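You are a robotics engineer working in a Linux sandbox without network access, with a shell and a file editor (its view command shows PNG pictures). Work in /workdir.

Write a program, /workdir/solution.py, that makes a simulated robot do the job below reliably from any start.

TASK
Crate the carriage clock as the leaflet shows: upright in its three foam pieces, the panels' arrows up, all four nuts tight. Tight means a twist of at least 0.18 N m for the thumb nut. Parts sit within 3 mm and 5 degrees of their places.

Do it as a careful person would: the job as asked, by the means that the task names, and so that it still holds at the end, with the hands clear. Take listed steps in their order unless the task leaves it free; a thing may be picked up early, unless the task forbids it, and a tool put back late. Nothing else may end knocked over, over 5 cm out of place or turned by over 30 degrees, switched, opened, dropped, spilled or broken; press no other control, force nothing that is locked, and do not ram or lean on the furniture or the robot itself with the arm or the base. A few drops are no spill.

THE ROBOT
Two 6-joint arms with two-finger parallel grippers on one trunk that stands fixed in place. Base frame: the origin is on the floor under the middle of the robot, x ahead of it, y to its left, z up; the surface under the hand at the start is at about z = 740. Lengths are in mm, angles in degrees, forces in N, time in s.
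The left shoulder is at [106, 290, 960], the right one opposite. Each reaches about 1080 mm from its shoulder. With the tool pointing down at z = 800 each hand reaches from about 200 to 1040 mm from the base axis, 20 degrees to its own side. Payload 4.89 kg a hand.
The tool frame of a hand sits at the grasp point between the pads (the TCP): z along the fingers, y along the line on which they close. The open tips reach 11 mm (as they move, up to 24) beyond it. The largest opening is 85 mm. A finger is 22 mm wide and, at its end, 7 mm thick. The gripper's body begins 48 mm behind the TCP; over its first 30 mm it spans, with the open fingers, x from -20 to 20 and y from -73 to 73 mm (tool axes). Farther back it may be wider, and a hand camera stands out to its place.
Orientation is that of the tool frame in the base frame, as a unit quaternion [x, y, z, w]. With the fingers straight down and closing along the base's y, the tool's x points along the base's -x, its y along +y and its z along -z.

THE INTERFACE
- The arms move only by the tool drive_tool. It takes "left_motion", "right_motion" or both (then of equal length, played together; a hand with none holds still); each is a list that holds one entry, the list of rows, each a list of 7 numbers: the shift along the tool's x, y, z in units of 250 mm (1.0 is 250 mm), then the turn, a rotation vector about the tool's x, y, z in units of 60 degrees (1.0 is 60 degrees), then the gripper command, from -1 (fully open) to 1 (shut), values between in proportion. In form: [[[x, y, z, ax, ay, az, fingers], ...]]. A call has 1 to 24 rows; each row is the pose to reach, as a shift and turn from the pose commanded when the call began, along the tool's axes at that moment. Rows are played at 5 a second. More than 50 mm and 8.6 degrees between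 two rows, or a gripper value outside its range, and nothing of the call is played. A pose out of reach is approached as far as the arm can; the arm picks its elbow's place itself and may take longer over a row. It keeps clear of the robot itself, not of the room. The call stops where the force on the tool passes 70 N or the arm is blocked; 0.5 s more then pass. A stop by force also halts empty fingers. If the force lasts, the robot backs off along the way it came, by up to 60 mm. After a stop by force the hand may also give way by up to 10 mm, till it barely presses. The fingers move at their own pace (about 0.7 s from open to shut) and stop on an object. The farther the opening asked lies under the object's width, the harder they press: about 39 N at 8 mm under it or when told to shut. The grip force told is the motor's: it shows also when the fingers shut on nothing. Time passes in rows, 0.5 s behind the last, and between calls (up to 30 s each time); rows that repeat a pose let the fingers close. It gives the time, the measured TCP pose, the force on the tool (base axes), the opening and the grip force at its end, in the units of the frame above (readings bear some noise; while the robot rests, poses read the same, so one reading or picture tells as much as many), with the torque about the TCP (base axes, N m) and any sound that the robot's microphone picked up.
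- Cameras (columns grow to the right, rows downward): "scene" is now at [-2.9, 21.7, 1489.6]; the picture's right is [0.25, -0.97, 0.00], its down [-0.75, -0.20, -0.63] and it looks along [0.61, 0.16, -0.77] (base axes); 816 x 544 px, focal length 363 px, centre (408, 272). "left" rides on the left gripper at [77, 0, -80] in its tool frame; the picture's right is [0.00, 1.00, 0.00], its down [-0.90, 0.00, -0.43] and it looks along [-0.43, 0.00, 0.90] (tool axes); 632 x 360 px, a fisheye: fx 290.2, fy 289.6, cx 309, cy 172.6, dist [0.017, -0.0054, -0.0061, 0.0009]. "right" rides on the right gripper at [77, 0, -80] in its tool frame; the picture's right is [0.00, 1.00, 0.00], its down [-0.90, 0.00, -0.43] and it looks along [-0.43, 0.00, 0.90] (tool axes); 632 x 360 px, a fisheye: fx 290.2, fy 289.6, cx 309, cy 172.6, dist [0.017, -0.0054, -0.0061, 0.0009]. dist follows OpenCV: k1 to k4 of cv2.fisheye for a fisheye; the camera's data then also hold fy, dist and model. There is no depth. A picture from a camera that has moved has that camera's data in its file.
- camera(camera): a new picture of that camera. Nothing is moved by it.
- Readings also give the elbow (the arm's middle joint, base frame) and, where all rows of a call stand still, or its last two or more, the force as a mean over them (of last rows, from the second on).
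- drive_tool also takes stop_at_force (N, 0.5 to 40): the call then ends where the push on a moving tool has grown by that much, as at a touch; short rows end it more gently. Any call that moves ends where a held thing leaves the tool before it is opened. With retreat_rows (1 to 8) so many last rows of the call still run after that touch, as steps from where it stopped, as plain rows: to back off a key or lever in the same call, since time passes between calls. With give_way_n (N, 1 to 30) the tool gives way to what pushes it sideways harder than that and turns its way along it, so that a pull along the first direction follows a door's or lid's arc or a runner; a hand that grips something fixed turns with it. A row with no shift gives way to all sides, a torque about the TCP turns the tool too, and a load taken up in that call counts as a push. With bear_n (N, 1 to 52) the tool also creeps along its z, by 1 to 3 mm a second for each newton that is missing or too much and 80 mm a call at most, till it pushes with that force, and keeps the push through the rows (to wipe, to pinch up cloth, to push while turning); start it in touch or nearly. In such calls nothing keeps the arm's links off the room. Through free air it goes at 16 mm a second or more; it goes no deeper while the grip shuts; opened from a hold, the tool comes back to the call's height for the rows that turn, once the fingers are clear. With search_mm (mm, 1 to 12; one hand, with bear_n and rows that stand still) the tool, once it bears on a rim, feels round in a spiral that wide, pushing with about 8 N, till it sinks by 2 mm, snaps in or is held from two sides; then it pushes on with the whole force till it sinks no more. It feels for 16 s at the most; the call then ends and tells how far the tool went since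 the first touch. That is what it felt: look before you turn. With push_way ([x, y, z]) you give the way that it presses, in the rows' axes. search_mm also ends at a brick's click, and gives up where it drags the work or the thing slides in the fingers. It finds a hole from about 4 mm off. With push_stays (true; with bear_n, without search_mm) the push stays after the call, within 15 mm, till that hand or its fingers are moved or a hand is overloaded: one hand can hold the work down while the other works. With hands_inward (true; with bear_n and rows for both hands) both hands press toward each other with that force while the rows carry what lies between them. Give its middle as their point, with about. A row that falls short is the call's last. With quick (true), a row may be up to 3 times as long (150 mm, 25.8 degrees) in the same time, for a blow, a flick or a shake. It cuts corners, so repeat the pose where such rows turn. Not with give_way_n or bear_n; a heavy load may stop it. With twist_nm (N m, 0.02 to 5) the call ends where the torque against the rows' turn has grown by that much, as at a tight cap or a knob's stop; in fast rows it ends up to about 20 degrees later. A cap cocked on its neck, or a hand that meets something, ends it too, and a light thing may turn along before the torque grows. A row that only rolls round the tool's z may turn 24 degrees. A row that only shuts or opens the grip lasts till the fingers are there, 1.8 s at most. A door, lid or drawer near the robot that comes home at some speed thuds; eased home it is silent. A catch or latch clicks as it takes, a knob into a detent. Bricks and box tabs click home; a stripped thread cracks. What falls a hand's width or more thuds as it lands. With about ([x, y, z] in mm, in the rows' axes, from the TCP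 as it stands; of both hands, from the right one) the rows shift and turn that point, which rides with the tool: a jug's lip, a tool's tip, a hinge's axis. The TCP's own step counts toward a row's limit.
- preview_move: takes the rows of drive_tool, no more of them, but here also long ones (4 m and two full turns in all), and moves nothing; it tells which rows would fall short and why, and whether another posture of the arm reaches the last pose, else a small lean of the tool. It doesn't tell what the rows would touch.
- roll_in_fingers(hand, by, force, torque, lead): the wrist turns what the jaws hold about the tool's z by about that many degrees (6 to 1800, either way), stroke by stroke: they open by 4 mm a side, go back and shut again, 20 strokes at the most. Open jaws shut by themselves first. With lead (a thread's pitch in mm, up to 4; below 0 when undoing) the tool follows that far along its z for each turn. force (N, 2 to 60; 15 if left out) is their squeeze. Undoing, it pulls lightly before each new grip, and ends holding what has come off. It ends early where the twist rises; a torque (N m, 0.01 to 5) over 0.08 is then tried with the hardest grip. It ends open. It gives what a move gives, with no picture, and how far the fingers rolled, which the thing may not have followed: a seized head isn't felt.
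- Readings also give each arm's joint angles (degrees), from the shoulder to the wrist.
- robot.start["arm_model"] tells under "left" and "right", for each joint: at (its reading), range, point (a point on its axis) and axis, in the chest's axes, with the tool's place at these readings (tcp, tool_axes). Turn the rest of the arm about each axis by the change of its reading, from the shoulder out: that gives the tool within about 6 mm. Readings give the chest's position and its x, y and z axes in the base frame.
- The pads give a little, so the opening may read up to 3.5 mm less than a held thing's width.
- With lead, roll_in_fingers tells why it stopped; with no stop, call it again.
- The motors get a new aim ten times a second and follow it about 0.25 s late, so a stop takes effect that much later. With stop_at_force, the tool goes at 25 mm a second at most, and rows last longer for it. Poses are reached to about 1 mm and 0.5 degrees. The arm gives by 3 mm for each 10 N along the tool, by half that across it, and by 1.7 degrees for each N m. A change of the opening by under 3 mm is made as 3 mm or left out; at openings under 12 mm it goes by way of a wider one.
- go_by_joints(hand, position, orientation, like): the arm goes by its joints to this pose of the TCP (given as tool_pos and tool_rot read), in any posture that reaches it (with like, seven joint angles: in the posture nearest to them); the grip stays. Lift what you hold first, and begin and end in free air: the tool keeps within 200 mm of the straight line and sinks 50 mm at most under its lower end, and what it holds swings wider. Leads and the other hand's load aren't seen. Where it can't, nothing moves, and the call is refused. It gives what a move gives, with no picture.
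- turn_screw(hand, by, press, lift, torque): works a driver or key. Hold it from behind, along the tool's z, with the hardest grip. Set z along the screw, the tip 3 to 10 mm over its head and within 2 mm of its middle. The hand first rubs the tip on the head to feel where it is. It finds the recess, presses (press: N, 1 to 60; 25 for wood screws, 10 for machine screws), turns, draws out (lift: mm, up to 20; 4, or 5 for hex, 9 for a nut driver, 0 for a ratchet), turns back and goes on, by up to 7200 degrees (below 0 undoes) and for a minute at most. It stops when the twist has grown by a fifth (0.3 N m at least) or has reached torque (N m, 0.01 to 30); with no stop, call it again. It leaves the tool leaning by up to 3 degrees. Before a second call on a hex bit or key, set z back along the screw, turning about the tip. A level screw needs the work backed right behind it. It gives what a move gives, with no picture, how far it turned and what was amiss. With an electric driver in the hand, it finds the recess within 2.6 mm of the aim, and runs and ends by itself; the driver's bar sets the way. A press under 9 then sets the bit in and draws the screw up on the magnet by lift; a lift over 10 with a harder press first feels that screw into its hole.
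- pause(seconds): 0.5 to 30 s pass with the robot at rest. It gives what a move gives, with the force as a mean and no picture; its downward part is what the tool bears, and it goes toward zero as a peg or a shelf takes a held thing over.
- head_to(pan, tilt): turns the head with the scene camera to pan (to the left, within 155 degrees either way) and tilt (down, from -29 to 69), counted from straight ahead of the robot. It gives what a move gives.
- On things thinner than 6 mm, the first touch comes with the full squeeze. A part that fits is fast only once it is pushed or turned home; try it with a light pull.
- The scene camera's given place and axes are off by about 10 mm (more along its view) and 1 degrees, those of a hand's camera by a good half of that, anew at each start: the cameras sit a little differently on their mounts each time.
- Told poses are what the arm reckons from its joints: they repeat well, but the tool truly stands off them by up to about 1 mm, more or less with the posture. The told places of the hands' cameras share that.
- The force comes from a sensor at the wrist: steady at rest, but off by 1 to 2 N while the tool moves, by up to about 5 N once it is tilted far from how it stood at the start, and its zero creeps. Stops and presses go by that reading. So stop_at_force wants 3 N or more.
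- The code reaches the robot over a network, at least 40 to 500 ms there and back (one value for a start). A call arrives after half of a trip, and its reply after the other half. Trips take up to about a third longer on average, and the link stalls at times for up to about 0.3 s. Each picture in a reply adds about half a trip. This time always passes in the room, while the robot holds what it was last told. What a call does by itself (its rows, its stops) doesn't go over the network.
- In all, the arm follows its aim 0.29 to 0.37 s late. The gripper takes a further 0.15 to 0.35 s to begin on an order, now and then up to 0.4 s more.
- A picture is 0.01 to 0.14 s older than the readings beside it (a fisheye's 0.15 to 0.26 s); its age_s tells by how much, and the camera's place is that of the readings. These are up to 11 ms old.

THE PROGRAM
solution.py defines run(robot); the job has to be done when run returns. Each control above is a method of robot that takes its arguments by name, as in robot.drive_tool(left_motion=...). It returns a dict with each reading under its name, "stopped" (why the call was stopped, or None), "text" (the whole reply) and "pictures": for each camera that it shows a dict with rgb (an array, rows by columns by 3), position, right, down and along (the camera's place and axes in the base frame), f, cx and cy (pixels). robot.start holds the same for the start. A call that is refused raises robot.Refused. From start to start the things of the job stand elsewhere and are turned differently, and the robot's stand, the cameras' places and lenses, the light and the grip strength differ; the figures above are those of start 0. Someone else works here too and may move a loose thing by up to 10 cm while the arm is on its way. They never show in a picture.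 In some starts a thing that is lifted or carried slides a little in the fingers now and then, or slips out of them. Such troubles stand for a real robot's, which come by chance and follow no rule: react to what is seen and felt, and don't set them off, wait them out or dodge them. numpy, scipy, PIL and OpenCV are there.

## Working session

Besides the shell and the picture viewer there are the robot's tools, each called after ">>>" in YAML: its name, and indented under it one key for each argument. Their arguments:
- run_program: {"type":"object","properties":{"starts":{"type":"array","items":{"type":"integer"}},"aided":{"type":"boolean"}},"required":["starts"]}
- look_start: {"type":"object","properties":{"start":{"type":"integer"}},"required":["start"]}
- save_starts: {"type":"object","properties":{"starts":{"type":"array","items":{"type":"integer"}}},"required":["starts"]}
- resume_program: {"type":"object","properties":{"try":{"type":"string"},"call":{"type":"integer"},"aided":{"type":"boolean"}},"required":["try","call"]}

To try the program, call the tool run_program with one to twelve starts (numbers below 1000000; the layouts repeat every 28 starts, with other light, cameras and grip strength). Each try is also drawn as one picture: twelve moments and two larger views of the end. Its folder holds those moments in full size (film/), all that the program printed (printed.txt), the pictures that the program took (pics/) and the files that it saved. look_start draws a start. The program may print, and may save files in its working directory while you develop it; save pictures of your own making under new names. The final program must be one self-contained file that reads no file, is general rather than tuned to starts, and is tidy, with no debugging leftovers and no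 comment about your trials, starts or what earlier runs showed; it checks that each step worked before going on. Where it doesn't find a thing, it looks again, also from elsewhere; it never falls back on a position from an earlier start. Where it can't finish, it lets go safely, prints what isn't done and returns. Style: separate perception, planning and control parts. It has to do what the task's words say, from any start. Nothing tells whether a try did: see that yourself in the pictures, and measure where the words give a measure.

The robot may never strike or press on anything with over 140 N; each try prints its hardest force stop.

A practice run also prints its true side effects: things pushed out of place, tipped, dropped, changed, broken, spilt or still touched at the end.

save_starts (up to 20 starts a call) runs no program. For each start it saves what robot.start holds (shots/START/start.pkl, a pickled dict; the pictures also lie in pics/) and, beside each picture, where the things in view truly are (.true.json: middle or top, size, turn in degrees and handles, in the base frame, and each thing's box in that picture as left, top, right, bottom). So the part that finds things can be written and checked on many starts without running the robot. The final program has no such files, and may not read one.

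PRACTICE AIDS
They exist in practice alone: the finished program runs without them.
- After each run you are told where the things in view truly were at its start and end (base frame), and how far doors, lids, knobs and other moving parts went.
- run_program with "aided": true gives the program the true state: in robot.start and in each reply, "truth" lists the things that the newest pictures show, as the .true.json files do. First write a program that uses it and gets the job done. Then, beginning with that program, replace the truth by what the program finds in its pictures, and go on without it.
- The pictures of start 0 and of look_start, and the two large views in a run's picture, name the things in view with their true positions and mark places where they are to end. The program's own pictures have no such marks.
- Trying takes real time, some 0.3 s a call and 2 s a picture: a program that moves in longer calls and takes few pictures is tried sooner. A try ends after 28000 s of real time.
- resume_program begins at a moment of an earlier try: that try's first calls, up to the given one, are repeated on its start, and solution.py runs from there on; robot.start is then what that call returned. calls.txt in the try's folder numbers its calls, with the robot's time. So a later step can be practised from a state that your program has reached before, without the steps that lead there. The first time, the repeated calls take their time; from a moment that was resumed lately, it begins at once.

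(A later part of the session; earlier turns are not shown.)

```bash
cd /workdir; cat src/e_scene.py src/g_grasps.py
```

```text
from d_finding import *


# ======================================================================
# Perception: what is known about the bench
# ======================================================================

BENCH_GRID = (np.arange(300.0, 800, 10), np.arange(-500.0, 700, 10))
LARGE_KINDS = ("base", "cradle", "collar", "pad", "clock", "top", "bar")
SEEN, GONE = 0.40, 0.27     # merits of a body that a close view confirms, and rules out
SOME_COLOUR = 0.35          # the share of its colour that a known body still shows in shade or glare
SEATED = (0.6, 0.6, 0.02, 0.02, 0.02, 1.5)      # the play of a part in the crate
LYING = (2, 2, 2, 2, 2, 2)

# How a held part may lie otherwise than thought, in the tool's axes.
FIRM = (0.3, 0.1, 0.01, 0.01, 0.01, 0.01)
SANK = (0.7, 0.2, 2.5, 0.3, 0.1, 0.3)
SLID = (2, 0.3, 3, 0.4, 0.6, 0.5)
TIPPED = (2, 0.3, 3, 0.4, 3, 0.5)
FLOATING = (1.5, 0.4, 4, 0.4, 1.5, 0.6)


def in_tool_axes(body, spread):
    """The covariance of a held body's pose."""
    back = inv(body.T)
    carry = block_diag(back[:3, :3], back[:3, :3])
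    carry[:3, 3:] = np.radians(np.cross(back[:3, 3], back[:3, :3].T).T)
    return carry @ np.diag(np.square(spread)) @ carry.T


def twist(part):
    """By how much a packed part is turned on its seat."""
    return gap(part.slot.T, part.T)[1]


def strays(part):
    """How far a packed part is off its seat, as a share of its play."""
    off = np.abs(twist_between(part.slot.T, part.T))
    return max(off[:2].max() / part.slot.play[0], off[5] / part.slot.play[1])


class Scene:
    """The bodies on the bench and in the crate, clutter that is none of them, and where the bench is bare."""

    def __init__(self):
        self.bodies = []
        self.doubted = []
        self.clutter = np.zeros((0, 3))
        self.bare = np.zeros([len(axis) for axis in BENCH_GRID], bool)

    @property
    def base(self):
        return next((body for body in self.bodies if body.kind == "base"), None)

    def loose(self, kind):
        return [body for body in self.bodies if body.kind == kind and not body.sits_on]

    def packed(self, *kinds):
        return [body for body in self.bodies if body.sits_on and (body.kind in kinds or not kinds)]

    def lacking(self, kind):
        return LOOKS[kind].count - sum(body.kind == kind for body in self.bodies)

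    def without(self, *bodies):
        return [body for body in self.bodies if body not in bodies]

    def begin(self, views_by_hand):
        """Calibrate the hands' cameras on a first survey, and find what it shows."""
        pads, views = [], sum(views_by_hand, [])
        for own in views_by_hand:
            pads += calibrate_on_fingers(own)
            calibrate_tint(own)
        finder = Finder(views)
        finder.add_missing(self.bodies, LARGE_KINDS, SURE)
        free = {**{view.mount: MOUNT_SPREAD for view in views}, **{body: RESTING for body in self.bodies}}
        fit(free, views, fixed=pads, arm_spread=ARM_SPREAD, reaches=(4, 3, 2))
        self._find(finder)
        self._map(finder)

    def search(self, views, wanted=None):
        """Bring the loose things up to date with new views; a wanted kind is sought lying anyhow, too."""
        finder = Finder(views, list(self.doubted))
        for body in [body for body in self.bodies if body.kind != "base" and not body.sits_on]:
            near, look = best_views(body, views, 4), LOOKS[body.kind]
            if sum(shown_share(body, view, self.bodies) > 0.4 for view in near) >= 3:
                if finder.settle(body, self.bodies, SOME_COLOUR, 0.1 * bool(look.mark)) < SEEN - look.doubt:
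                    self.doubt(body)
        self._find(finder)
        if wanted:
            finder.add_missing(self.bodies, [wanted], LIKELY, anyhow=True)
        self.clutter = self._unexplained(self.clutter)

    def doubt(self, body):
        """Drop a body, until it is found anew."""
        self.bodies.remove(body)
        self.doubted.append(body)

    def _find(self, finder):
        had_base = self.base
        for least in (SURE, LIKELY):
            finder.add_missing(self.bodies, LOOKS, least)
        if self.base and not had_base or not self.packed():
            self._face_robot()

    def _face_robot(self):
        """The base looks the same from four sides: its front is the side that faces the robot."""
        if self.base:
            off = -90 - yaw_of(self.base.T)
            self.base.T = self.base.T @ pose(rot=rot_z(off - wrap(off, 90)))

    def _unexplained(self, points):
        return points[inside_share(points[:, None], self.bodies, 9.0) == 0]

    def _map(self, finder):
        lengths = np.linalg.norm(finder.lines[:, 1] - finder.lines[:, 0], axis=1)
        points = np.concatenate([np.linspace(*line, int(length / 6) + 2) for line, length in zip(finder.lines, lengths)]
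                                + [np.zeros((0, 3))])
        points = self._unexplained(points[points[:, 2] > TABLE_Z + 15])
        self.clutter = points[cKDTree(points).query_ball_point(points, 15, return_length=True) > 9]
        spots = grid_points(*BENCH_GRID, [TABLE_Z])
        hits, seen = np.zeros(len(spots)), np.zeros(len(spots))
        for view in finder.views:
            cells = view.cells(view.project(spots))
            shown = view.clear[cells] & (np.linalg.norm(spots[:, :2] - view.camera[:2, 3], axis=1) < 280)
            shown[shown] = ~hidden(spots[shown], view, self.bodies)
            hits, seen = hits + (view.mask("mat")[cells] & shown), seen + shown
        covered = inside_share(spots[:, None], self.bodies, 10.0) > 0
        self.bare = ndimage.binary_closing(((hits > 0.6 * seen) | covered).reshape(self.bare.shape))

    def bare_spots(self, radius):
        """Points of the bench that have nothing but the job's things within a radius."""
        room = ndimage.distance_transform_edt(self.bare, sampling=10.0)
        return grid_points(*BENCH_GRID, [TABLE_Z])[room.ravel() > radius]

    def track(self, part, views):
        """Refit a part to close views, if they show it there or nearby; tells its merit."""
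        level, kept = set_down(part.kind, part.T[None])
        kept = kept[0] and not part.sits_on and part.T[2, 2] > 0
        spread = np.minimum(LOOKS[part.kind].spread if kept else LYING, 3)
        start, tried = part.T, []
        for width in (0, 1, 4):
            part.T = level[0] if kept and part.kind != "panel" else start
            if width:
                climb(part, views, np.where(spread < 2, spread, spread * width), (1.0, 0.5, 0.25, 0.12), 500)
            fit({part: spread}, views, self.bodies, reaches=(6, 4, 3, 2))
            tried.append((merit(part, views, self.bodies, SOME_COLOUR) - LOOKS[part.kind].doubt * bool(width), part.T))
            if tried[-1][0] > 0.73 - LOOKS[part.kind].doubt:
                break
        worth, found = max(tried, key=lambda t: t[0])
        part.T = found if worth > SEEN else start
        if worth > SEEN and part.kind == "post" and abs(part.world[2, 2]) > 0.9:
            turn_right_way(part, views, self.bodies, 0.04 if part.sits_on else 0.0)
        elif part.kind == "clock" and part.sits_on:
            turn_right_way(part, views, self.bodies, -0.2)      # the dial has to show
        note("  track", part.kind, [round(t[0], 2) for t in tried], twist_between(start, part.T))  # dev
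        return worth

    def rules_out(self, part, view):
        fit({}, [view], self.bodies, [part], reaches=())
        return merit(part, [view], self.bodies, SOME_COLOUR) < GONE

    @staticmethod
    def slips(load, view):
        """Guesses at how a held part lies, each with its spread and with the merit that it has to gain."""
        start, doubt, down = load.T, LOOKS[load.kind].doubt, -view.tool[2, :3]
        if load.kind == "panel":
            return [(start, FIRM, 0)] + [(shifted(start, drop * down), SANK, doubt) for drop in (0, 4, 8)]
        slips = grid_points((0, -5, 5, -10, 10), (0, -5, 5, 10), (0, -6, 6, -12, 12, -20, 20))
        pivot = pose((0, 0, tip_reach(view.opening) - 10))
        stack = pivot @ poses(slips[:, [0, 0, 1]] * (1, 0, 1), spin(slips[:, 2:] * (0, 1, 0))) @ inv(pivot) @ start
        votes = edge_votes(load.shape, view.tool @ stack, view, 400)[0]
        sunk = poses(np.outer(range(8, 28), down), np.eye(3)) @ start
        moved = [(start, SLID, doubt / 2), (shifted(start, 5 * down), SLID, doubt), (start, TIPPED, doubt + 0.04),
                 (sunk[edge_votes(load.shape, view.tool @ sunk, view, 400)[0].argmax()], SLID, doubt + 0.04),
                 *[(T, TIPPED, doubt + 0.06) for T in stack[np.argsort(-votes)[:4]]]]
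        return [(start, FIRM, 0)] + [(T, spread, gain + LOOKS[load.kind].gleam) for T, spread, gain in moved]

    def track_load(self, load, view, floating):
        """Refit a held part, which keeps its place unless the view shows that it slid; tells its merit."""
        start, doubt, tried = load.T, LOOKS[load.kind].doubt, []
        for load.T, spread, handicap in self.slips(load, view):
            fit({load: in_tool_axes(load, FLOATING if floating else spread)}, [view], self.bodies,
                reaches=(10, 6, 3, 2) if handicap else (5, 3, 2))
            tried.append((merit(load, [view], self.bodies, SOME_COLOUR) - handicap, load.T))
            if len(tried) == 4 and max(worth for worth, _ in tried) > 0.75 - 2 * doubt:
                break
        worth, found = max(tried, key=lambda t: t[0])
        load.T = found if worth > GONE else start
        note("  load", load.kind, np.round([t[0] for t in tried], 2), twist_between(pose(), found @ inv(start)))  # dev
        return worth

    def stays(self, part, views):
        """Whether the views show a packed part where it is thought to be; if not, it goes where it seems to be."""
        seated, worth, doubt = part.T, merit(part, views, self.bodies, SOME_COLOUR), LOOKS[part.kind].doubt
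        elsewhere = self.track(part, views) > worth + doubt + 0.04 and gap(seated, part.T)[0] > 2.5
        elsewhere |= gap(seated, part.T)[1] > 45
        note("  seated", part.kind, round(worth, 2), elsewhere, twist_between(part.slot.T, seated))  # dev
        if worth < SEEN - doubt or elsewhere:
            return False
        part.T = seated
        return True

    def seat(self, part, slot, views):
        """Count a part as packed if the views show it in its slot, else as loose where it seems to be."""
        part.T, part.slot, part.sits_on = slot.T, slot, self.base
        self.track_crate(views)
        if self.stays(part, views) and strays(part) < 1 and not self.cradle_shifted(views):
            return True
        self.unpack(part)
        return False

    def cradle_shifted(self, views):
        """Whether the cradle has been pushed so far aside that it will be in the way of the posts."""
        if self.packed("post") or not self.packed("cradle"):
            return False
        cradle = self.packed("cradle")[0]
        seated = cradle.T
        if self.packed("collar") or self.stays(cradle, views) or strays(cradle) < 2.5:
            cradle.T = seated
        return strays(cradle) > 1.6

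    @staticmethod
    def unpack(*parts):
        for part in parts:
            part.T, part.sits_on = part.world, None

    def track_crate(self, views, load=None):
        """Refit the base and what is packed on it; tells whether the views show them there or nearby."""
        base, packed = self.base, self.packed()
        crate, others = [base] + packed, self.bodies + ([load] if load else [])
        base.T = flat_pose(*base.T[:2, 3], TABLE_Z, yaw_of(base.T))
        start, tried = [base.T] + [blend(part.slot.T, part.T, 0.5) for part in packed], []
        for width in (0, 1, 4):
            for body, T in zip(crate, start):
                body.T = T
            if width:
                climb(base, views, np.multiply((4, 4, 0, 0, 0, 2), width), (1.0, 0.5, 0.25, 0.12), 400,
                      self.packed("post", "top", "bar"))
            free = {base: (2, 2, 0.5, 0.08, 0.08, 1), **{part: SEATED for part in packed}}
            matches = fit(free, views, others, reaches=(5, 3, 2))
            votes = np.concatenate([match.agreement() for match in matches] + [np.zeros(10)])
            tried.append((votes.mean() - 0.02 * width, [body.T for body in crate]))
            if tried[0][0] > 0.58:
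                break
        worth, found = max(tried, key=lambda t: t[0])
        for body, T in zip(crate, found if worth > SEEN else start):
            body.T = T
        note("  crate", [round(t[0], 2) for t in tried], len(votes), twist_between(start[0], found[0]))  # dev
        return worth > SEEN

    def find_crate(self, views):
        """Look for a crate that has been moved far; tells whether it was found."""
        base = self.base
        for found in Finder(views).find("base", 1, self.without(base, *self.packed()), LIKELY - 0.1):
            off = yaw_of(base.T) - yaw_of(found.T)
            base.T = found.T @ pose(rot=rot_z(off - wrap(off, 90)))
            return True
        return False
from f_reach import *


# ======================================================================
# Planning: the leaflet's steps, and the ways to hold each part
# ======================================================================

@dataclass(eq=False)
class Slot:
    """A part's place in the base's frame, whose y points away from the robot."""
    kind: str
    T: np.ndarray
    ledges: tuple                 # the heights over its seat at which the part may meet a rim, from the top down
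    play: tuple = (3.0, 5.0)      # how far off and turned it may sit, so that the next parts still fit
    bias: tuple = (0.0, 0.0)      # where to aim within its play
    push: float = 4.0             # the force that slides it in
    release: float = 0.0          # the height at which it is let go, where the fingers can't follow it
    near: float = 3.0             # a stop no higher than this over its seat is the seat

    @property
    def entry(self):
        return self.ledges[0]

    @property
    def over_rods(self):
        """The height over its seat at which the part is level with the rods' ends."""
        return ROD_TOP_Z - self.T[2, 3] - SHAPES[self.kind].bounds[0, 2]

    def widen(self):
        """Ask a little less of the next attempt."""
        self.play = np.minimum(np.multiply(self.play, 1.15), Slot.play)

    @property
    def asides(self):
        """Shifts at which a part that sticks may find its way; those away from the foam come first."""
        outward = math.degrees(math.atan2(self.T[1, 3], self.T[0, 3]))
        rings = ((1.5, (0, 60, -60, 120, -120, 180)), (2.8, (30, -30, 90, -90, 150, -150)))
        return [rot_z(outward + angle) @ (radius, 0, 0) for radius, angles in rings for angle in angles]


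def leaflet():
    """The places in the leaflet's order; of like ones, those far from the robot come first."""
    corners = [(k, *ROD_XY[k]) for k in (3, 2, 0, 1)]
    sides = [(0, ROD_OFFSET, 0), (-ROD_OFFSET, 0, 90), (ROD_OFFSET, 0, 90), (0, -ROD_OFFSET, 0)]
    return [Slot("cradle", flat_pose(0, 0, DECK_Z), (10,), (1.2, 0.9)),
            Slot("clock", flat_pose(0, 0, 38), (22,), near=12),
            Slot("collar", flat_pose(0, 0, 60), (53, 45), (1.4, 1.0), release=7, near=10),
            *[Slot("post", flat_pose(x, y, 81, 90 * k), (146, 88, 34, 8), bias=0.4 * np.sign((x, y)), push=9)
              for k, x, y in corners],
            *[Slot("panel", flat_pose(x, y, DECK_Z, yaw), (110, 88, 34), (2.5, 2.5), push=6) for x, y, yaw in sides],
            Slot("pad", flat_pose(0, 0, 114), (22,), release=2, near=5),
            Slot("top", flat_pose(0, 0, 136), (36,)),
            *[Slot("bar", flat_pose(0, y, 142), (30,)) for y in (ROD_OFFSET, -ROD_OFFSET)],
            *[Slot("nut", flat_pose(x, y, 154), (18,)) for _, x, y in corners]]


def panel_by_corner(end, outward, aside, height, tilt, swing=0.0):
    """A panel's pose in its slot's frame, given by one lower corner: the other one is raised by the tilt."""
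    corner = pose((end * SHAPES["panel"].bounds[1, 0], 0, 0))
    return corner @ pose((end * outward, aside, height), rot_z(swing) @ rot_y(end * tilt)) @ inv(corner)


@dataclass
class Hold:
    """How a kind of part is taken. Foam is held from inside its holes, so that it keeps its shape."""
    width: float          # the opening while it is held
    openings: tuple       # on the way in and out
    top: float            # the height of the face that the fingers reach over
    depths: tuple         # and how far they do
    turns: tuple          # directions of the closing axis
    leans: tuple = (0, 15, 30)
    slides: tuple = (0,)  # along the part, from its middle
    shallow: tuple = (0,)  # of a leaning hand: toward its own side of the part
    soft: bool = False
    lift: float = 4.0     # a pull that lifts it, and nothing that it may hang on


QUARTERS, HALVES, ANY_TURN = (0, 90, 180, 270), (0, 180), tuple(range(0, 360, 15))
HOLDS = {
    "cradle": Hold(41, (15,), 34, (17,), QUARTERS, soft=True, lift=5.5),
    "collar": Hold(41, (20,), 54, (13, 7), QUARTERS, soft=True, lift=5.5),
    "pad": Hold(77, (58,), 20, (10,), (90, 270), (0, 15), soft=True, lift=5.5),
    "clock": Hold(48, (68, 58), 67, (30, 45), QUARTERS, (0, 15, 30, 45), shallow=(0, 10), lift=7.0),
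    "post": Hold(30, (48, 38), 55, (19, 35, 50, 66), QUARTERS, (0, 10, 20, 30, 40, 50, 60, 75, 90),
                 shallow=(0, 7, 15)),
    "panel": Hold(6, (22, 14), 109, (19,), HALVES, (0, 10, 20, 30), (0, -20, 20)),
    "top": Hold(18, (36,), 20, (12.5,), HALVES, lift=5.0),
    "bar": Hold(24, (42, 32, 30), 12, (10, 7), HALVES, slides=(0, -25, 25)),
    "nut": Hold(27, (44, 35), NUT_HEIGHT, (13.5, 10), ANY_TURN, (0, 15, 30, 45), shallow=(0, 4)),
}


def symmetries(kind):
    """The turns that leave a part looking the same."""
    if kind == "post":
        return [pose(), END_OVER_END]
    turns = {"clock": (0,), "top": (0,), "cradle": QUARTERS, "collar": QUARTERS, "nut": ANY_TURN[::2]}
    return [pose(rot=rot_z(turn)) for turn in turns.get(kind, HALVES)]


def resting_poses(kind):
    """How a part can be left on the bench, each with a cost: upright, or on its side on the way to that."""
    shape = SHAPES[kind]
    turns = [(0, pose())] + [(0, END_OVER_END)] * (kind == "post")
    if kind in ("post", "clock", "nut"):
        turns += [(14, pose(rot=rot_y(90) @ rot_z(roll))) for roll in (ANY_TURN if kind == "nut" else QUARTERS)]
    turns = [(cost, T @ pose(-shape.centre)) for cost, T in turns]
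    return [(cost, shifted(T, -UP * apply(T, shape.hull)[:, 2].min())) for cost, T in turns]


@dataclass(eq=False)
class Grasp:
    """The tool's pose in a part's frame."""
    T: np.ndarray
    lean: float
    cost: float
    plain: bool       # over the part's middle and not too deep, as fits into the crate


@lru_cache(maxsize=None)
def grasps(kind):
    """The hand may lean about its closing axis, so the pads always lie flat on the part."""
    hold, part, found = HOLDS[kind], Body(kind, pose()), []
    leans = sorted({sign * lean for lean in hold.leans for sign in (1, -1)})
    for lean, depth, slide, shallow in itertools.product(leans, hold.depths, hold.slides, hold.shallow):
        if shallow and abs(lean) < 30:
            continue
        pad_z = hold.top - depth + 10 * math.cos(math.radians(lean)) + 11 * abs(math.sin(math.radians(lean)))
        pads = tool_pose((slide + shallow * np.sign(lean), 0, pad_z), 0, (0, lean, 0))
        cost = abs(slide) / 15 + shallow / 6 + (lean / 35) ** 2 * (depth == hold.depths[0])
        cost += 4 * (depth < hold.depths[0])
        for turn in hold.turns:
            T = flat_pose(0, 0, 0, turn) @ backed(pads, tip_reach(hold.width) - 10)
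            if clearance(hand_shape(hold.openings[-1]), T, [part]) > (-2 if hold.soft else 2.5):
                found.append(Grasp(T, lean, cost, depth <= hold.depths[0] and not shallow))
    if kind == "post":
        found += [replace(grasp, T=END_OVER_END @ grasp.T) for grasp in found]
    if kind == "nut":       # from below, for one that lies upside down
        found += [replace(grasp, T=pose((0, 0, 21), rot_x(180)) @ grasp.T, plain=False)
                  for grasp in found if abs(grasp.lean) == hold.leans[-1]]
    return found
```

```bash
cd /workdir; cat src/i_control.py src/b_shapes.py
```

```text
from h_planner import *


# ======================================================================
# Control: the arms
# ======================================================================

ROWS_PER_CALL = 20
FELL_SHORT, LOAD_LEFT, TIGHT = "the arm fell short", "held thing left", "torque asked for"


class Link:
    """The robot's calls, and its newest readings."""

    def __init__(self, robot):
        self.robot = robot
        self.readings = dict(robot.start)

    def call(self, name, **arguments):
        reply = getattr(self.robot, name)(**arguments)
        self.readings.update(reply)
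        return reply

    def drive(self, paths, **options):
        """Play a list of tool poses for one arm or each of both; tells why it stopped early, if it did."""
        count = max(map(len, paths.values()))
        for part in np.array_split(np.arange(count), -(-count // ROWS_PER_CALL)):
            pieces = {arm: [path[min(k, len(path) - 1)] for k in part] for arm, path in paths.items()}
            motions = {f"{arm.side}_motion": [arm.rows(piece)] for arm, piece in pieces.items()}
            slight = {arm: gap(arm.commanded, piece[-1])[0] < 25 for arm, piece in pieces.items()}
            stopped = self.call("drive_tool", **motions, **options)["stopped"]
            if "bear_n" in options:
                return stopped
            for arm, piece in pieces.items():
                short = gap(arm.tool, piece[-1])
                arm.aim = piece[-1] if slight[arm] and not stopped and max(short) < 3.5 else None
                stopped = stopped or (FELL_SHORT if max(short) > 9 else None)
            if stopped:
                return stopped
        return None


class Arm:
    """One arm with its gripper and camera."""

    def __init__(self, link, side):
        self.link, self.side = link, side
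        start = link.readings
        self.chain = Chain(start["arm_model"][side], pose(start["chest position"], np.transpose(start["chest axes"])))
        self.posture = list(self.reading("joint angles"))
        self.mount = Mount()
        self.grip = -1.0
        self.load = None
        self.aim = None

    def reading(self, name):
        return self.link.readings[f"{self.side}_{name}"]

    @property
    def tool(self):
        return pose(self.reading("tool_pos"), Rotation.from_quat(self.reading("tool_rot")).as_matrix())

    @property
    def commanded(self):
        """The pose from which rows count: after a short move its aim, which the tool follows only roughly."""
        return self.tool if self.aim is None else self.aim

    @property
    def opening(self):
        return float(self.reading("grip_width"))

    def rows(self, path):
        """Rows for drive_tool; a step that is too long for one row is cut short, and made up by the next."""
        rows, last = [], self.commanded
        for goal in path:
            distance, angle = gap(last, goal)
            last = blend(last, goal, 1 / max(1.0, distance / 49.5, angle / 8.5))
            step = inv(self.commanded) @ last
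            rows.append([*map(float, step[:3, 3] / 250), *map(float, rotvec_of(step) / 60), self.grip])
        return rows

    def legs(self, waypoints, step=44.0):
        return [leg(start, goal, self.chain.turn_between(start, goal), step)
                for start, goal in zip([self.tool, *waypoints], waypoints)]

    def move(self, *waypoints, step=44.0, **options):
        """Move along straight legs, as many of them in a call as fit."""
        legs = self.legs(waypoints, step)
        while legs:
            path = legs.pop(0)
            while legs and len(path) + len(legs[0]) <= ROWS_PER_CALL:
                path += legs.pop(0)
            stopped = self.link.drive({self: path}, **options)
            if stopped:
                return stopped
        return None

    def touch(self, *stretches, force=4.0):
        """Move along stretches (goal, mm a row) until the last goal or a touch."""
        path = [self.commanded]
        for goal, step in stretches:
            start, (distance, angle) = path[-1], gap(path[-1], goal)
            count = max(1, math.ceil(distance / step), math.ceil(angle / 6))
            path += [blend(start, goal, k / count) for k in range(1, count + 1)]
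        return self.link.drive({self: path[1:]}, stop_at_force=force)

    def peck(self, goals, force, step, slack):
        """Go down to some poses in turn, each from just over the last touch; tells which is the first it gets near."""
        level = self.tool[2, 3]
        for k, goal in enumerate(goals):
            over = [(at_height(tool, level + 2.5), 2.5) for tool in (self.commanded, goal)]
            self.touch(*over, (goal, step), force=force)
            if self.tool[2, 3] > goal[2, 3] + slack and (not k or self.tool[2, 3] > level + 1):
                self.touch((goal, step), force=force)      # a rub can pass for a touch where the way turns
            level = min(level, self.tool[2, 3])
            note("  peck", self.tool[2, 3] - goal[2, 3])  # dev
            if level < goal[2, 3] + slack:
                return k
        return None

    def unwind(self):
        """Go by the joints to the middle of the arm's reach, into the posture of the start."""
        self.aim = None
        with contextlib.suppress(self.link.robot.Refused):
            self.link.call("go_by_joints", hand=self.side, position=(self.chain.home + UP * 80).tolist(),
                           orientation=Rotation.from_matrix(DOWN).as_quat().tolist(), like=self.posture)

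    def rise(self, height, step=20.0):
        return self.move(shifted(self.tool, UP * height), step=step)

    def feel_in(self, width, force=8.0):
        """Bear down on a rim and feel round for the hole."""
        self.aim = None
        self.link.drive({self: [self.tool] * 2}, bear_n=force, search_mm=width, push_way=(-self.tool[2, :3]).tolist())

    def ask_opening(self, opening):
        """Set the opening that the fingers take with the next move."""
        self.grip = float(np.clip(1 - 2 * opening / 85.0, -1, 1))

    def set_opening(self, opening):
        self.ask_opening(opening)
        if self.link.drive({self: [self.commanded] * 2}):
            self.link.drive({self: [self.commanded] * 2})

    def roll(self, angle, pitch, torque):
        self.aim = None
        reply = self.link.call("roll_in_fingers", hand=self.side, by=angle, lead=pitch, torque=torque)
        self.ask_opening(self.opening)
        return reply

    def look(self):
        picture = self.link.call("camera", camera=self.side)["pictures"][self.side]
        return View(picture, self.mount, self.tool, self.opening)
from a_geometry import *


# ======================================================================
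# Shapes of the parts and of the hand
# ======================================================================

class Shape:
    """A rigid shape made of blocks (x0, x1, y0, y1, z0, z1), less some cut-outs.

    It holds boxes that hide things, solids for clearance tests, and points along its
    edges for matching with pictures. Rings (x, y, z, radius, facing) are circular edges
    of a face that looks up (1) or down (-1), a hole's with a negative radius;
    rods (x, y, z0, z1, radius) are upright cylinders, seen by their outline.
    Points lie a step apart, but no edge has fewer than least.
    """

    def __init__(self, blocks=(), cuts=(), rings=(), rods=(), extras=(), step=3.0, least=2):
        self.boxes = np.zeros((0, 2, 3))
        self.ridges = []          # straight convex edges: both ends and the normal of one face
        self._rows = []
        if len(blocks):
            self._add_blocks(np.reshape(blocks, (-1, 3, 2)), np.reshape(cuts, (-1, 3, 2)), step, least)
        for x, y, z, radius, facing in rings:
            for a in np.linspace(0, 2 * np.pi, int(max(12, 7 * radius / step)), endpoint=False):
                c, s = math.cos(a), math.sin(a)
                wall = (c, s, 0) if radius > 0 else facing * UP
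                self._add_point((x + radius * c, y + radius * s, z), (-s, c, 0), facing * UP, wall, (99, 99), 0)
        for x, y, z0, z1, radius in rods:
            for z, side in itertools.product(np.arange(z0 + 1, z1, step), (-radius, radius)):
                self._add_point((x, y, z), UP, 0 * UP, 0 * UP, (99, 99), side)
        rows = np.array(self._rows)
        self.points, self.tangents = rows[:, 0:3], rows[:, 3:6]
        self.normals = rows[:, 6:12].reshape(-1, 2, 3)
        self.face_widths, self.bulge = rows[:, 12:14], rows[:, 14]
        self.samples = np.random.default_rng(0).permutation(np.flatnonzero(self.bulge == 0))
        self.solids = np.concatenate([self.boxes, np.reshape(extras, (-1, 3, 2)).transpose(0, 2, 1)])
        self.screens = self.boxes if len(blocks) else self.solids
        self.bounds = np.array([self.solids[:, 0].min(0), self.solids[:, 1].max(0)])
        self.corners = grid_points(*self.bounds.T)
        self.hull = np.concatenate([grid_points(*box.T) for box in self.solids])
        self.centre = self.bounds.mean(0)
        self.radius = float(np.linalg.norm(self.bounds[1] - self.centre))
        inner = (self.points - 2.5 * self.normals.sum(1))[self.samples]
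        self.inner = inner[box_distance(inner, self.solids) < 0]

    def _add_point(self, point, tangent, normal_a, normal_b, widths, bulge):
        self._rows.append([*point, *tangent, *normal_a, *normal_b, *widths, bulge])

    def _add_blocks(self, blocks, cuts, step, least):
        planes = [np.unique(np.concatenate([blocks[:, k].ravel(), cuts[:, k].ravel()])) for k in range(3)]
        middles = np.stack(np.meshgrid(*[(p[1:] + p[:-1]) / 2 for p in planes], indexing="ij"), -1)

        def covered(boxes):
            inside = (middles[..., None, :] > boxes[:, :, 0]) & (middles[..., None, :] < boxes[:, :, 1])
            return inside.all(-1).any(-1)

        full = covered(blocks) & ~covered(cuts)
        self.boxes = self._merge_cells(full.copy(), planes)
        for axis in range(3):
            order = [axis, (axis + 1) % 3, (axis + 2) % 3]
            self._add_edges(np.pad(full, 1).transpose(order), [planes[k] for k in order], np.eye(3)[order], step, least)

    @staticmethod
    def _merge_cells(left, planes):
        boxes = []
        while left.any():
            lo = np.argwhere(left)[0]
            hi = lo + 1
            for axis in range(3):
                while hi[axis] < left.shape[axis]:
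                    wider = hi + np.eye(3, dtype=int)[axis]
                    if not left[tuple(map(slice, lo, wider))].all():
                        break
                    hi = wider
            left[tuple(map(slice, lo, hi))] = False
            boxes.append([[planes[k][end[k]] for k in range(3)] for end in (lo, hi)])
        return np.array(boxes, float)

    def _add_edges(self, full, planes, axes, step, least):
        """Edges along axes[0] lie where one or three of the four cells round a grid line are solid."""
        for j, k in itertools.product(range(len(planes[1])), range(len(planes[2]))):
            around = full[1:-1, j:j + 2, k:k + 2]
            start = 0
            for pattern, run in itertools.groupby(map(tuple, around.reshape(-1, 4))):
                first, start = start, start + len(list(run))
                if sum(pattern) not in (1, 3):
                    continue
                convex = sum(pattern) == 1
                a, b = divmod(pattern.index(convex), 2)
                sign = -1 if convex else 1
                normals = sign * (2 * a - 1) * axes[1], sign * (2 * b - 1) * axes[2]
                cells = full[first + 1]
                widths = (self._face_width(cells[j] != cells[j + 1], planes[2], k, b),
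                          self._face_width(cells[:, k] != cells[:, k + 1], planes[1], j, a))
                lo, hi = planes[0][first], planes[0][start]
                if convex:
                    self.ridges.append([np.array([t, planes[1][j], planes[2][k]]) @ axes for t in (lo, hi)] + [normals[0]])
                count = int(max(least, round((hi - lo) / step)))
                for t in np.linspace(lo, hi, 2 * count + 1)[1::2]:
                    point = np.array([t, planes[1][j], planes[2][k]]) @ axes
                    self._add_point(point, axes[0], *normals, widths, 0)

    @staticmethod
    def _face_width(is_face, plane, index, upward):
        end = index
        while is_face[end + upward]:
            end += 1 if upward else -1
        return abs(plane[end] - plane[index])


def block(length, width, z0, z1, x=0.0, y=0.0):
    return (x - length / 2, x + length / 2, y - width / 2, y + width / 2, z0, z1)


TABLE_Z = 740.0
CORNERS = [(-1, -1), (1, -1), (1, 1), (-1, 1)]
ROD_OFFSET = 68.0
ROD_XY = [(ROD_OFFSET * a, ROD_OFFSET * b) for a, b in CORNERS]
DECK_Z = 26.0
ROD_TOP_Z = 172.0
NUT_HEIGHT = 16.0


def foam(height, cuts):
    notches = [block(23, 23, 0, height, 63 * a, 63 * b) for a, b in CORNERS]
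    return Shape([block(126, 126, 0, height)], notches + cuts)


# Each part has its origin in the middle of its underside (a post: in its middle).
SHAPES = {
    "base": Shape([block(170, 170, 16, DECK_Z)]
                  + [block(40, 40, 0, 16, 64 * a, 64 * b) for a, b in CORNERS]
                  + [block(104, 10, DECK_Z, 34, y=79 * a) for a in (-1, 1)]
                  + [block(10, 104, DECK_Z, 34, x=79 * a) for a in (-1, 1)],
                  rings=[(x, y, ROD_TOP_Z, -2.8, 1) for x, y in ROD_XY],
                  rods=[(x, y, DECK_Z + 10, ROD_TOP_Z - 3, 2.8) for x, y in ROD_XY],
                  extras=[block(6, 6, DECK_Z, ROD_TOP_Z, x, y) for x, y in ROD_XY]),
    "cradle": foam(34, [block(51, 51, 12, 34)]),
    "collar": foam(54, [block(51, 51, 0, 54)]),
    "pad": foam(20, [block(30, 36, 0, 20, x=30 * a) for a in (-1, 1)]),
    "clock": Shape([block(47, 47, 0.9, 6), block(44.6, 44.6, 6, 62.5), block(47, 47, 62.5, 66.8)],
                   extras=[block(44, 44, 0, 1), block(30, 6, 66.8, 75)]),
    "post": Shape([block(30, 30, -55, 55)],
                  [block(8, 8, -55, 55), block(12, 8, -55, 55, x=15), block(8, 12, -55, 55, y=15)]),
    "panel": Shape([block(116, 6, 0, 109)]),
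    "top": Shape([block(170, 170, 0, 6), block(90, 18, 6, 20)], rings=[(x, y, 6, -4.2, 1) for x, y in ROD_XY]),
    "bar": Shape([block(170, 24, 0, 12)], rings=[(ROD_OFFSET * a, 0, 12, -4.2, 1) for a in (-1, 1)]),
    "nut": Shape(rings=[(0, 0, NUT_HEIGHT, 13.6, 1), (0, 0, NUT_HEIGHT, -3.0, 1), (0, 0, 5, 13.6, -1),
                        (0, 0, 0, 8.5, -1), (0, 0, 0, -3.0, -1)],
                 rods=[(0, 0, 6, NUT_HEIGHT, 13.6), (0, 0, 0, 4, 8.5)],
                 extras=[block(*size, 5, NUT_HEIGHT) for size in ((26, 7), (23, 13), (13, 23), (7, 26))]
                 + [block(12, 12, 0, 5)], step=2.5),
    "pegboard": Shape([block(110, 110, 0, 8)], extras=[block(6, 6, 8, 26, 34 * a, 34 * b) for a, b in CORNERS]),
    "rack": Shape([block(150, 150, 0, 6)]),
}
# A held panel is seen edge on, so that only its short edges tell where it is.
HELD_SHAPES = {"panel": Shape([block(116, 6, 0, 109)], least=14)}
# The turns upside down that leave a shape the same.
END_OVER_END = pose(rot=rot_z(90) @ rot_x(180))
FLIPS = {"post": END_OVER_END,
         **{kind: pose(2 * SHAPES[kind].centre, rot_x(180)) for kind in ("collar", "pad", "panel", "bar")}}


def tip_reach(opening):
    """How far the finger tips reach beyond the TCP; they swing on a four-bar linkage."""
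    return -32.6 + math.sqrt(57.15 ** 2 - (min(opening, 86) / 2 - 5.2) ** 2)


def both_fingers(blocks):
    return blocks + [(x0, x1, -y1, -y0, z0, z1) for x0, x1, y0, y1, z0, z1 in blocks]


@lru_cache(maxsize=None)
def hand_shape(opening):
    """Fingers, links, body and camera in the tool frame, for an opening in whole mm."""
    half, tip = opening / 2, tip_reach(opening)
    links = [(-11, 11, half, half + 7.5, tip - 42, tip),
             (-11, 11, half, half + 14, tip - 44, tip - 9),
             (-14, 14, half, half + 31, tip - 62, tip - 44),
             (-19, 19, min(half + 2, 20), (half + 104) / 2, -70, tip - 58),
             (-19, 19, 0, 73, -105, -66)]
    body = [block(40, 50, -105, -48), block(76, 44, -190, -100), block(44, 76, -190, -100),
            block(62, 62, -190, -100), (-56, -30, -16, 16, -125, -87),
            (30, 64, -6, 6, -134, -108), (62, 100, -15, 15, -125, -88)]
    return Shape(both_fingers(links) + body, step=5.0)


def pad_shape(opening):
    """The two grey finger pads as the hand's own camera sees them."""
    half, tip = opening / 2, tip_reach(opening)
    return Shape(both_fingers([(-10.8, 10.8, half + 0.1, half + 6.9, tip - 38.2, tip - 3.4)]), step=1.5)


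@dataclass(eq=False)
class Body:
    """A shape at a pose T: in the base frame, in the frame of the body it sits on, or in a hand's tool frame."""
    kind: str
    T: np.ndarray
    on_hand: bool = False
    shape: Shape = None
    sits_on: object = None
    slot: object = None           # its place on that body
    support: float = 0.0
    only_in: object = None

    def __post_init__(self):
        self.shape = self.shape or SHAPES[self.kind]

    @property
    def world(self):
        return self.sits_on.T @ self.T if self.sits_on else self.T

    def pose_in(self, view):
        return view.tool @ self.T if self.on_hand else self.world

    @property
    def centre(self):
        return apply(self.world, self.shape.centre)

    @property
    def corners(self):
        return apply(self.world, self.shape.corners)


def clearance(shape, T, bodies, enough=12.0):
    """The least gap between a shape at a pose and some bodies, negative where they overlap."""
    least = enough
    for body in bodies:
        if np.linalg.norm(apply(T, shape.centre) - body.centre) > shape.radius + body.shape.radius + enough:
            continue
        between = inv(body.world) @ T
        for a, b, D in ((shape, body.shape, between), (body.shape, shape, inv(between))):
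            points = apply(D, a.points)
            points = points[within(points, b.bounds, max(least, 0.0))]
            if len(points):
                least = min(least, float(box_distance(points, b.solids).min()))
    return least
```

```bash
cd /workdir; cat src/d_finding.py
```

```text
from c_camera import *


# ======================================================================
# Perception: finding the parts
# ======================================================================

def picture_lines(view):
    """The straight edges in a picture, as pairs of rays in the camera's frame."""
    focal, middle = view.lens.focal[0], np.array([440.0, 250.0])
    flat = grid_points(np.arange(2 * middle[1]), np.arange(2 * middle[0]))[:, ::-1] - middle
    source = view.lens.project(np.column_stack([flat, np.full(len(flat), focal)]).astype(np.float32))
    straight = cv2.remap(view.rgb, source.reshape(int(2 * middle[1]), -1, 2), None, cv2.INTER_LINEAR)
    detector = cv2.createLineSegmentDetector()
    found = [detector.detect((np.sqrt(straight[..., k] + 12.0) * 15.5).astype(np.uint8))[0] for k in (0, 2)]
    ends = np.concatenate([f.reshape(-1, 2, 2) for f in found if f is not None] + [np.zeros((0, 2, 2))]) - middle
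    rays = unit(np.concatenate([ends, np.full((len(ends), 2, 1), focal)], 2))
    long = np.linalg.norm(rays[:, 0] - rays[:, 1], axis=1) * focal > 12
    return rays[long & view.clear[view.cells(view.lens.project(rays.mean(1)))]]


def points_along(lines, count):
    shares = np.linspace(0, 1, 2 * count + 1)[1::2, None]
    return lines[:, :1] * (1 - shares) + lines[:, 1:] * shares


def line_votes(lines, views):
    """How many of the views show an edge along each line in space."""
    points = points_along(lines.astype(np.float32), 6)
    votes = np.zeros(len(lines))
    for view in views:
        pixels = view.project(points)
        nearness = view.edge_nearness(pixels, np.gradient(pixels, axis=1)) * view.clear[view.cells(pixels)]
        votes += np.clip(2.5 * nearness.mean(1) - 1, 0, 1)
    return votes


def space_lines(views):
    """Straight edges over the bench, as pairs of points: each is cut by two views and confirmed by more."""
    eyes = np.array([view.camera[:3, 3] for view in views])
    rays = [picture_lines(view) @ view.camera[:3, :3].T for view in views]
    normals = [unit(np.cross(r[:, 0], r[:, 1])) for r in rays]
    found = []
    for a, eye in enumerate(eyes):
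        near = np.argsort(np.linalg.norm(eyes - eye, axis=1))[1:10]
        lines, owners = [np.zeros((0, 2, 3))], [np.zeros(0, int)]
        for b in near[:5]:
            slopes = np.einsum("aek,bk->abe", rays[a], normals[b])
            ranges = (normals[b] @ (eyes[b] - eye))[:, None] / np.where(np.abs(slopes) > 0.06, slopes, np.inf)
            heights = eye[2] + ranges * rays[a][:, None, :, 2]
            i, j = np.nonzero(((ranges > 100) & (ranges < 800) & (heights > TABLE_Z - 6)).all(2))
            cut = eye + ranges[i, j, :, None] * rays[a][i]
            way = rays[b][j, 1] - rays[b][j, 0]
            shares = np.einsum("nek,nk->ne", unit(cut - eyes[b]) - rays[b][j, :1], way) / (way * way).sum(1)[:, None]
            overlap = np.diff(np.clip(shares, 0, 1))[:, 0] > 0.4 * np.maximum(np.ptp(shares, axis=1), 1)
            lines.append(cut[overlap])
            owners.append(i[overlap])
        lines, owners = np.concatenate(lines), np.concatenate(owners)
        votes = line_votes(lines, [views[b] for b in near])
        order = np.argsort(-votes)
        best = order[np.unique(owners[order], return_index=True)[1]]
        found += [(votes[k], lines[k]) for k in best if votes[k] > min(2.4, 0.7 * len(near))]
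    lines = np.array([line for _, line in sorted(found, key=lambda f: -f[0])]).reshape(-1, 2, 3)
    return lines[distinct(np.hstack([lines.mean(1), np.abs(lines[:, 1] - lines[:, 0]) / 2]), 3.0)]


def distinct(points, radius):
    """Indices of the points that have no earlier one within a radius."""
    pairs = cKDTree(points).query_pairs(radius, output_type="ndarray")
    return np.setdiff1d(np.arange(len(points)), pairs[:, 1])


@dataclass
class Look:
    """How a kind of thing looks, how many there are, and on what heights over the bench it is kept."""
    count: int
    colour: str
    rests: tuple = (0.0,)
    spread: tuple = RESTING
    mark: tuple = None       # a box that is white on one side only: the dial, the label
    doubt: float = 0.03      # how much merit a wrong pose can gain from reflections and shadows
    gleam: float = 0.0       # and how much more right before the camera


LOOKS = {
    "base": Look(1, "plywood"),
    "cradle": Look(1, "black"),
    "collar": Look(1, "white"),
    "pad": Look(1, "pink"),
    "clock": Look(1, "brass", (0.0, 38.0, 60.0), mark=block(24, 0, 26, 50, y=-22.5), doubt=0.12, gleam=0.09),
    "top": Look(1, "plywood", mark=block(76, 30, 6, 6, y=-32)),
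    "bar": Look(2, "mahogany"),
    "post": Look(4, "pine", (0.0, 8.0)),
    "panel": Look(4, "plywood", (6.0,), (8, 8, 0.7, 4, 0.5, 5)),
    "rack": Look(1, "plywood"),
    "pegboard": Look(1, "plywood"),
    "nut": Look(4, "red", doubt=0.07),
}
LIKELY, SURE = 0.45, 0.58      # merits of a find


def frames_along(ways, hints):
    """Rotations with their x along the ways and their y nearest to the hints."""
    x = unit(ways)
    y = unit(hints - x * (x * hints).sum(-1, keepdims=True))
    return np.stack([x, y, np.cross(x, y)], -1)


def place_all(stack, points):
    return points @ stack[:, :3, :3].transpose(0, 2, 1) + stack[:, None, :3, 3]


def guesses_on_lines(shape, lines, roll_step):
    """Poses that lay an edge of a shape along a line, from one of its ends."""
    ridges = np.array(shape.ridges)
    ridges = np.concatenate([ridges, ridges[:, [1, 0, 2]]])
    lines = np.concatenate([lines, lines[:, ::-1]])
    sizes, lengths = (np.linalg.norm(a[:, 1] - a[:, 0], axis=1) for a in (ridges, lines))
    i, j = np.nonzero((sizes > 22) & (lengths[:, None] > 0.45 * sizes) & (lengths[:, None] < sizes + 8))
    ours = frames_along(ridges[:, 1] - ridges[:, 0], ridges[:, 2]).transpose(0, 2, 1)
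    theirs = frames_along(lines[:, 1] - lines[:, 0], np.array([0.01, 0.0, 1.0]))
    for roll in range(0, 360, roll_step):
        rots = (theirs @ rot_x(roll))[i] @ ours[j]
        yield poses(lines[i, 0] - np.einsum("nab,nb->na", rots, ridges[j, 0]), rots)


def guesses_for_nuts(views, highest):
    """Poses of a nut, flat and tipped, wherever the views agree on red."""
    eyes = np.array([view.camera[:3, 3] for view in views])
    spots = [np.zeros((0, 3))]
    for view in views:
        pixels = np.argwhere(cv2.erode((view.mask("red") & view.clear).astype(np.uint8), np.ones((5, 5))))[::5, ::-1]
        spots += [view.hits_plane(pixels, z) for z in np.arange(TABLE_Z + 7, highest + 15, 7)]
    spots = np.unique(np.rint(np.concatenate(spots) / 3.5), axis=0) * 3.5
    spots = spots[np.linalg.norm(spots[:, None, :2] - eyes[:, :2], axis=2).min(1) < 300]
    spots = spots[colour_share(spots[:, None] + grid_points((-5, 5), (-5, 5), (0,)), views, "red") > 0.6]
    for tip, heading in [(0, 0)] + list(itertools.product(range(25, 180, 22), range(0, 360, 30))):
        rot = rot_z(heading) @ rot_y(tip)
        yield poses(spots - rot @ SHAPES["nut"].centre, rot)


def heights_of(shape, stack):
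    """How far a shape's lowest corner lies over the bench in each pose."""
    return (stack[:, 2, :3] @ shape.hull.T).min(1) + stack[:, 2, 3] - TABLE_Z


def is_upright(T):
    return T[..., 2, 2] > math.cos(math.radians(8))


def set_down(kind, stack):
    """Poses that are nearly those of a thing as it is kept, made so exactly; and which these are."""
    shape, rests = SHAPES[kind], np.array(LOOKS[kind].rests)
    if kind in FLIPS:
        stack = np.where(stack[:, 2:3, 2:3] < 0, stack @ FLIPS[kind], stack)
    misfit = stack[:, 2, 3, None] + shape.bounds[0, 2] - TABLE_Z - rests
    kept = is_upright(stack) & (np.abs(misfit).min(1) < 9)
    level = stack.copy()
    level[:, :3, :3] = frames_along(stack[:, :3, 0] * (1, 1, 0), np.cross(UP, stack[:, :3, 0]))
    level[:, :3, 3] += (stack[:, :3, :3] - level[:, :3, :3]) @ (shape.bounds[1] * UP)
    level[:, 2, 3] = TABLE_Z + rests[np.abs(misfit).argmin(1)] - shape.bounds[0, 2]
    return np.where(kept[:, None, None], level, stack), kept


def inside_share(points, bodies, margin):
    """For each set of points in a stack: the share that lies in the bodies, or within a margin of them."""
    flat = points.reshape(-1, 3)
    inside = np.zeros(len(flat), bool)
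    for body in bodies:
        local = apply(inv(body.world), flat)
        near = within(local, body.shape.bounds, margin)
        inside[near] |= box_distance(local[near], body.shape.solids) < margin
    return inside.reshape(points.shape[:-1]).mean(-1)


def climb(body, views, spread, rounds=(1.0, 0.6, 0.3), count=300, riders=()):
    """Move a body to the pose with the most edge votes among random ones around it, ever nearer."""
    random = np.random.default_rng(1)
    pivot = pose(body.shape.centre)
    shapes = [(body.shape, pose())] + [(rider.shape, rider.T) for rider in riders]
    for scale in rounds:
        twists = random.normal(size=(count, 6)) * spread * scale * (np.arange(count) > 0)[:, None]
        moves = pivot @ poses(twists[:, :3], spin(twists[:, 3:])) @ inv(pivot)
        votes = sum(edge_votes(shape, body.pose_in(view) @ moves @ T, view, 90)[0]
                    for view in views for shape, T in shapes)
        body.T = body.T @ moves[votes.argmax()]


def best_views(body, views, count):
    """The nearest of the views that show most of a body; where its colour is missing, something may hide it."""
    def worth(view):
        cells = view.cells(view.project(apply(body.world, body.shape.inner[:20])))
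        shown = view.clear[cells] * (0.6 + 0.4 * view.mask(LOOKS[body.kind].colour)[cells])
        return shown.mean() / np.linalg.norm(body.centre - view.camera[:3, 3])
    return sorted(views, key=worth, reverse=True)[:count]


def shown_share(body, view, others):
    """How much of a body a view should show."""
    points = apply(body.world, body.shape.inner[:30])
    others = [other for other in others if other is not body]
    return (view.clear[view.cells(view.project(points))] & ~hidden(points, view, others)).mean()


def seen_share(points, colour, views, others):
    """Like colour_share for one set of points, without those that other bodies hide."""
    hits, seen = 0, 3
    for view in views:
        has, telling = view.colour_at(points[~hidden(points, view, others)], colour)
        hits, seen = hits + has.sum(), seen + telling.sum()
    return hits / seen


def merit(body, views, others, colour_needed=0.77):
    """How well edges and colour speak for a body that was just fitted."""
    points = apply(body.pose_in(views[0]), body.shape.inner[:60])
    others = [other for other in others if other is not body]
    return body.support * min(1.0, seen_share(points, LOOKS[body.kind].colour, views, others) / colour_needed)


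def groove_contrast(post, views):
    """How much a standing post's upper end differs, where its two grooves should be, from the wood beside them."""
    top = post.shape.bounds[1, 2] * np.sign(post.T[2, 2])
    spots = apply(post.T, [[(12, aside, top) for aside in (0, -8, 8)], [(aside, 12, top) for aside in (0, -8, 8)]])
    tints = np.array([sample(view.tints, view.project(spots)) for view in views])
    return np.abs(tints[:, :, :1] - tints[:, :, 1:]).sum(-1).min(-1).sum(-1).mean()


def turn_right_way(body, views, others, handicap=0.0):
    """Of the quarter turns about a body's own axis, take the one that its grooves or marks speak for."""
    mark = LOOKS[body.kind].mark
    if body.kind != "post" and not mark:
        return
    others = [other for other in others if other is not body]
    turns = [Body(body.kind, body.world @ pose(rot=rot_z(turn))) for turn in range(0, 360, 90)]
    worth = []
    for turned in turns:
        fit({}, views, others, [turned], reaches=())
        worth.append(turned.support - handicap * bool(worth))
        if mark:
            spots = apply(turned.T, grid_points(*[np.linspace(*ends, 4) for ends in np.reshape(mark, (3, 2))]))
            plain = seen_share(spots, LOOKS[body.kind].colour, views, others + [turned])
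            worth[-1] += seen_share(spots, "paper", views, others + [turned]) - plain
        elif abs(turned.T[2, 2]) > 0.9:
            worth[-1] += 0.05 * groove_contrast(turned, views)
    best = int(np.argmax(worth))
    body.T, body.support = body.T @ pose(rot=rot_z(90 * best)), turns[best].support


class Finder:
    """Finds things in a set of views; a find that was doubted before has to be so much the better."""

    def __init__(self, views, doubted=()):
        self.views, self.doubted = views, doubted
        self.lines = space_lines(views)
        self._edges = {}

    def unexplained(self, view, known):
        """Mask of the pixels that a view shows, and on which no edge of a known body lies."""
        taken = np.zeros(view.clear.shape, np.uint8)
        for body in known:
            if (body, view) not in self._edges:
                self._edges[body, view] = view.cells(visible_edges(body, view, ())[2])
            taken[self._edges[body, view]] = 1
        return view.clear & (cv2.dilate(taken, np.ones((5, 5))) == 0)

    def promise(self, kind, stack, known, count):
        """For each pose: how many of its edges the views show, above all those views that show its colour."""
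        shape, votes, seen = SHAPES[kind], np.zeros(len(stack)), np.full(len(stack), count / 2)
        points = place_all(stack, shape.inner[:count // 4])
        for view in self.views:
            near = np.linalg.norm(stack[:, :2, 3] - view.camera[:2, 3], axis=1) < 340
            weight = colour_share(points[near], [view], LOOKS[kind].colour)
            more = edge_votes(shape, stack[near], view, count, self.unexplained(view, known))
            votes[near] += more[0] * weight
            seen[near] += more[1] * (0.3 + 0.7 * weight)
        return votes / seen

    def guesses(self, kind, known, anyhow):
        """Likely poses, the best first: as things are kept, or lying anyhow and anywhere."""
        shape, colour = SHAPES[kind], LOOKS[kind].colour
        highest = 190 if anyhow else 20
        tumbles = anyhow or kind in ("post", "nut")
        if kind == "nut":
            stacks = guesses_for_nuts(self.views, TABLE_Z + highest)
        else:
            points = points_along(self.lines, 4)
            around = points[:, None] + grid_points((-4, 4), (-4, 4), (0,))[:, None]
            fresh = inside_share(points, known, 3.0) < 0.7
            fresh &= colour_share(around, self.views, colour).max(1) > 0.4
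            stacks = guesses_on_lines(shape, self.lines[fresh], 15 if tumbles else 90)
        likely = []
        for stack in stacks:
            stack, kept = set_down(kind, stack)
            heights = heights_of(shape, stack)
            stack = stack[kept | tumbles & (heights > -5) & (heights < highest)]
            likely.append(stack)
        stack = np.concatenate(likely)
        stack = stack[np.unique(np.rint(self.signature(shape, stack) / 3), axis=0, return_index=True)[1]]
        stack = stack[np.argsort(-self.promise(kind, stack, known, 24))[:6000]]
        free = inside_share(place_all(stack, shape.inner[:16]), known, -1.0) < 0.2
        stack = stack[np.argsort(-self.promise(kind, stack, known, 96) * free)[:1500]]
        return stack[distinct(self.signature(shape, stack), 5.0)]

    @staticmethod
    def signature(shape, stack):
        """Numbers that are alike for poses that fill the same room."""
        arms = stack[:, :3, :3] * (shape.bounds[1] - shape.centre)
        spread = (arms @ arms.transpose(0, 2, 1))[:, [0, 1, 2, 0, 0, 1], [0, 1, 2, 1, 2, 2]] / shape.radius
        twist = (np.abs(arms[:, :2]).sum(2) if shape.ridges else np.zeros((len(stack), 0)))
        return np.hstack([place_all(stack, shape.centre[None])[:, 0], spread, twist])

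    def settle(self, body, known, colour_needed=0.77, handicap=0.0):
        """Fit a guess to the views; tells its merit."""
        views = best_views(body, self.views, 6)
        for reaches in ((5, 3), (3, 2)):
            level, kept = set_down(body.kind, body.T[None])
            body.T = level[0]
            spread = LOOKS[body.kind].spread if kept[0] else FREE
            if reaches[0] > 3:
                climb(body, views, np.minimum(spread, (4, 4, 4, 3, 3, 3)))
            else:
                turn_right_way(body, views, known, handicap)
            fit({body: spread}, views, known, reaches=reaches)
        return merit(body, views, known, colour_needed)

    def distrust(self, body):
        """What speaks against a find: that it reaches into the bench, or was doubted before."""
        points = apply(body.T, body.shape.inner[:40])[None]
        doubts = sum(inside_share(points, [other], 3.0)[0] > 0.6 for other in self.doubted if other.kind == body.kind)
        return 0.1 * doubts + 0.04 * max(0.0, -4 - heights_of(body.shape, body.T[None])[0])

    def find(self, kind, count, known, least, anyhow=False):
        """Up to so many bodies of a kind that are not among the known ones and have some merit."""
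        tried = []

        def clashes(body, bodies):
            return inside_share(apply(body.T, body.shape.inner[:40])[None], bodies, 0.5)[0] > 0.25

        for T in self.guesses(kind, known, anyhow):
            sure = [body for worth, body in tried if worth > SURE]
            if len(sure) >= count and len(tried) > count + 1 or len(tried) > 8 + 3 * count:
                break
            body = Body(kind, T)
            if not clashes(body, sure):
                tried.append((self.settle(body, known + sure) - self.distrust(body), body))
        found = []
        self.tried = tried  # dev
        for worth, body in sorted(tried, key=lambda t: -t[0]):
            if worth > least and len(found) < count and not clashes(body, known + found):
                found.append(body)
                body.worth = worth  # dev
        return found

    def add_missing(self, bodies, kinds, least, anyhow=False):
        """Add to a list of bodies what it lacks of some kinds."""
        for kind in kinds:
            lacking = LOOKS[kind].count - sum(body.kind == kind for body in bodies)
            if lacking > 0:
                bodies += self.find(kind, lacking, bodies, least, anyhow)
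```

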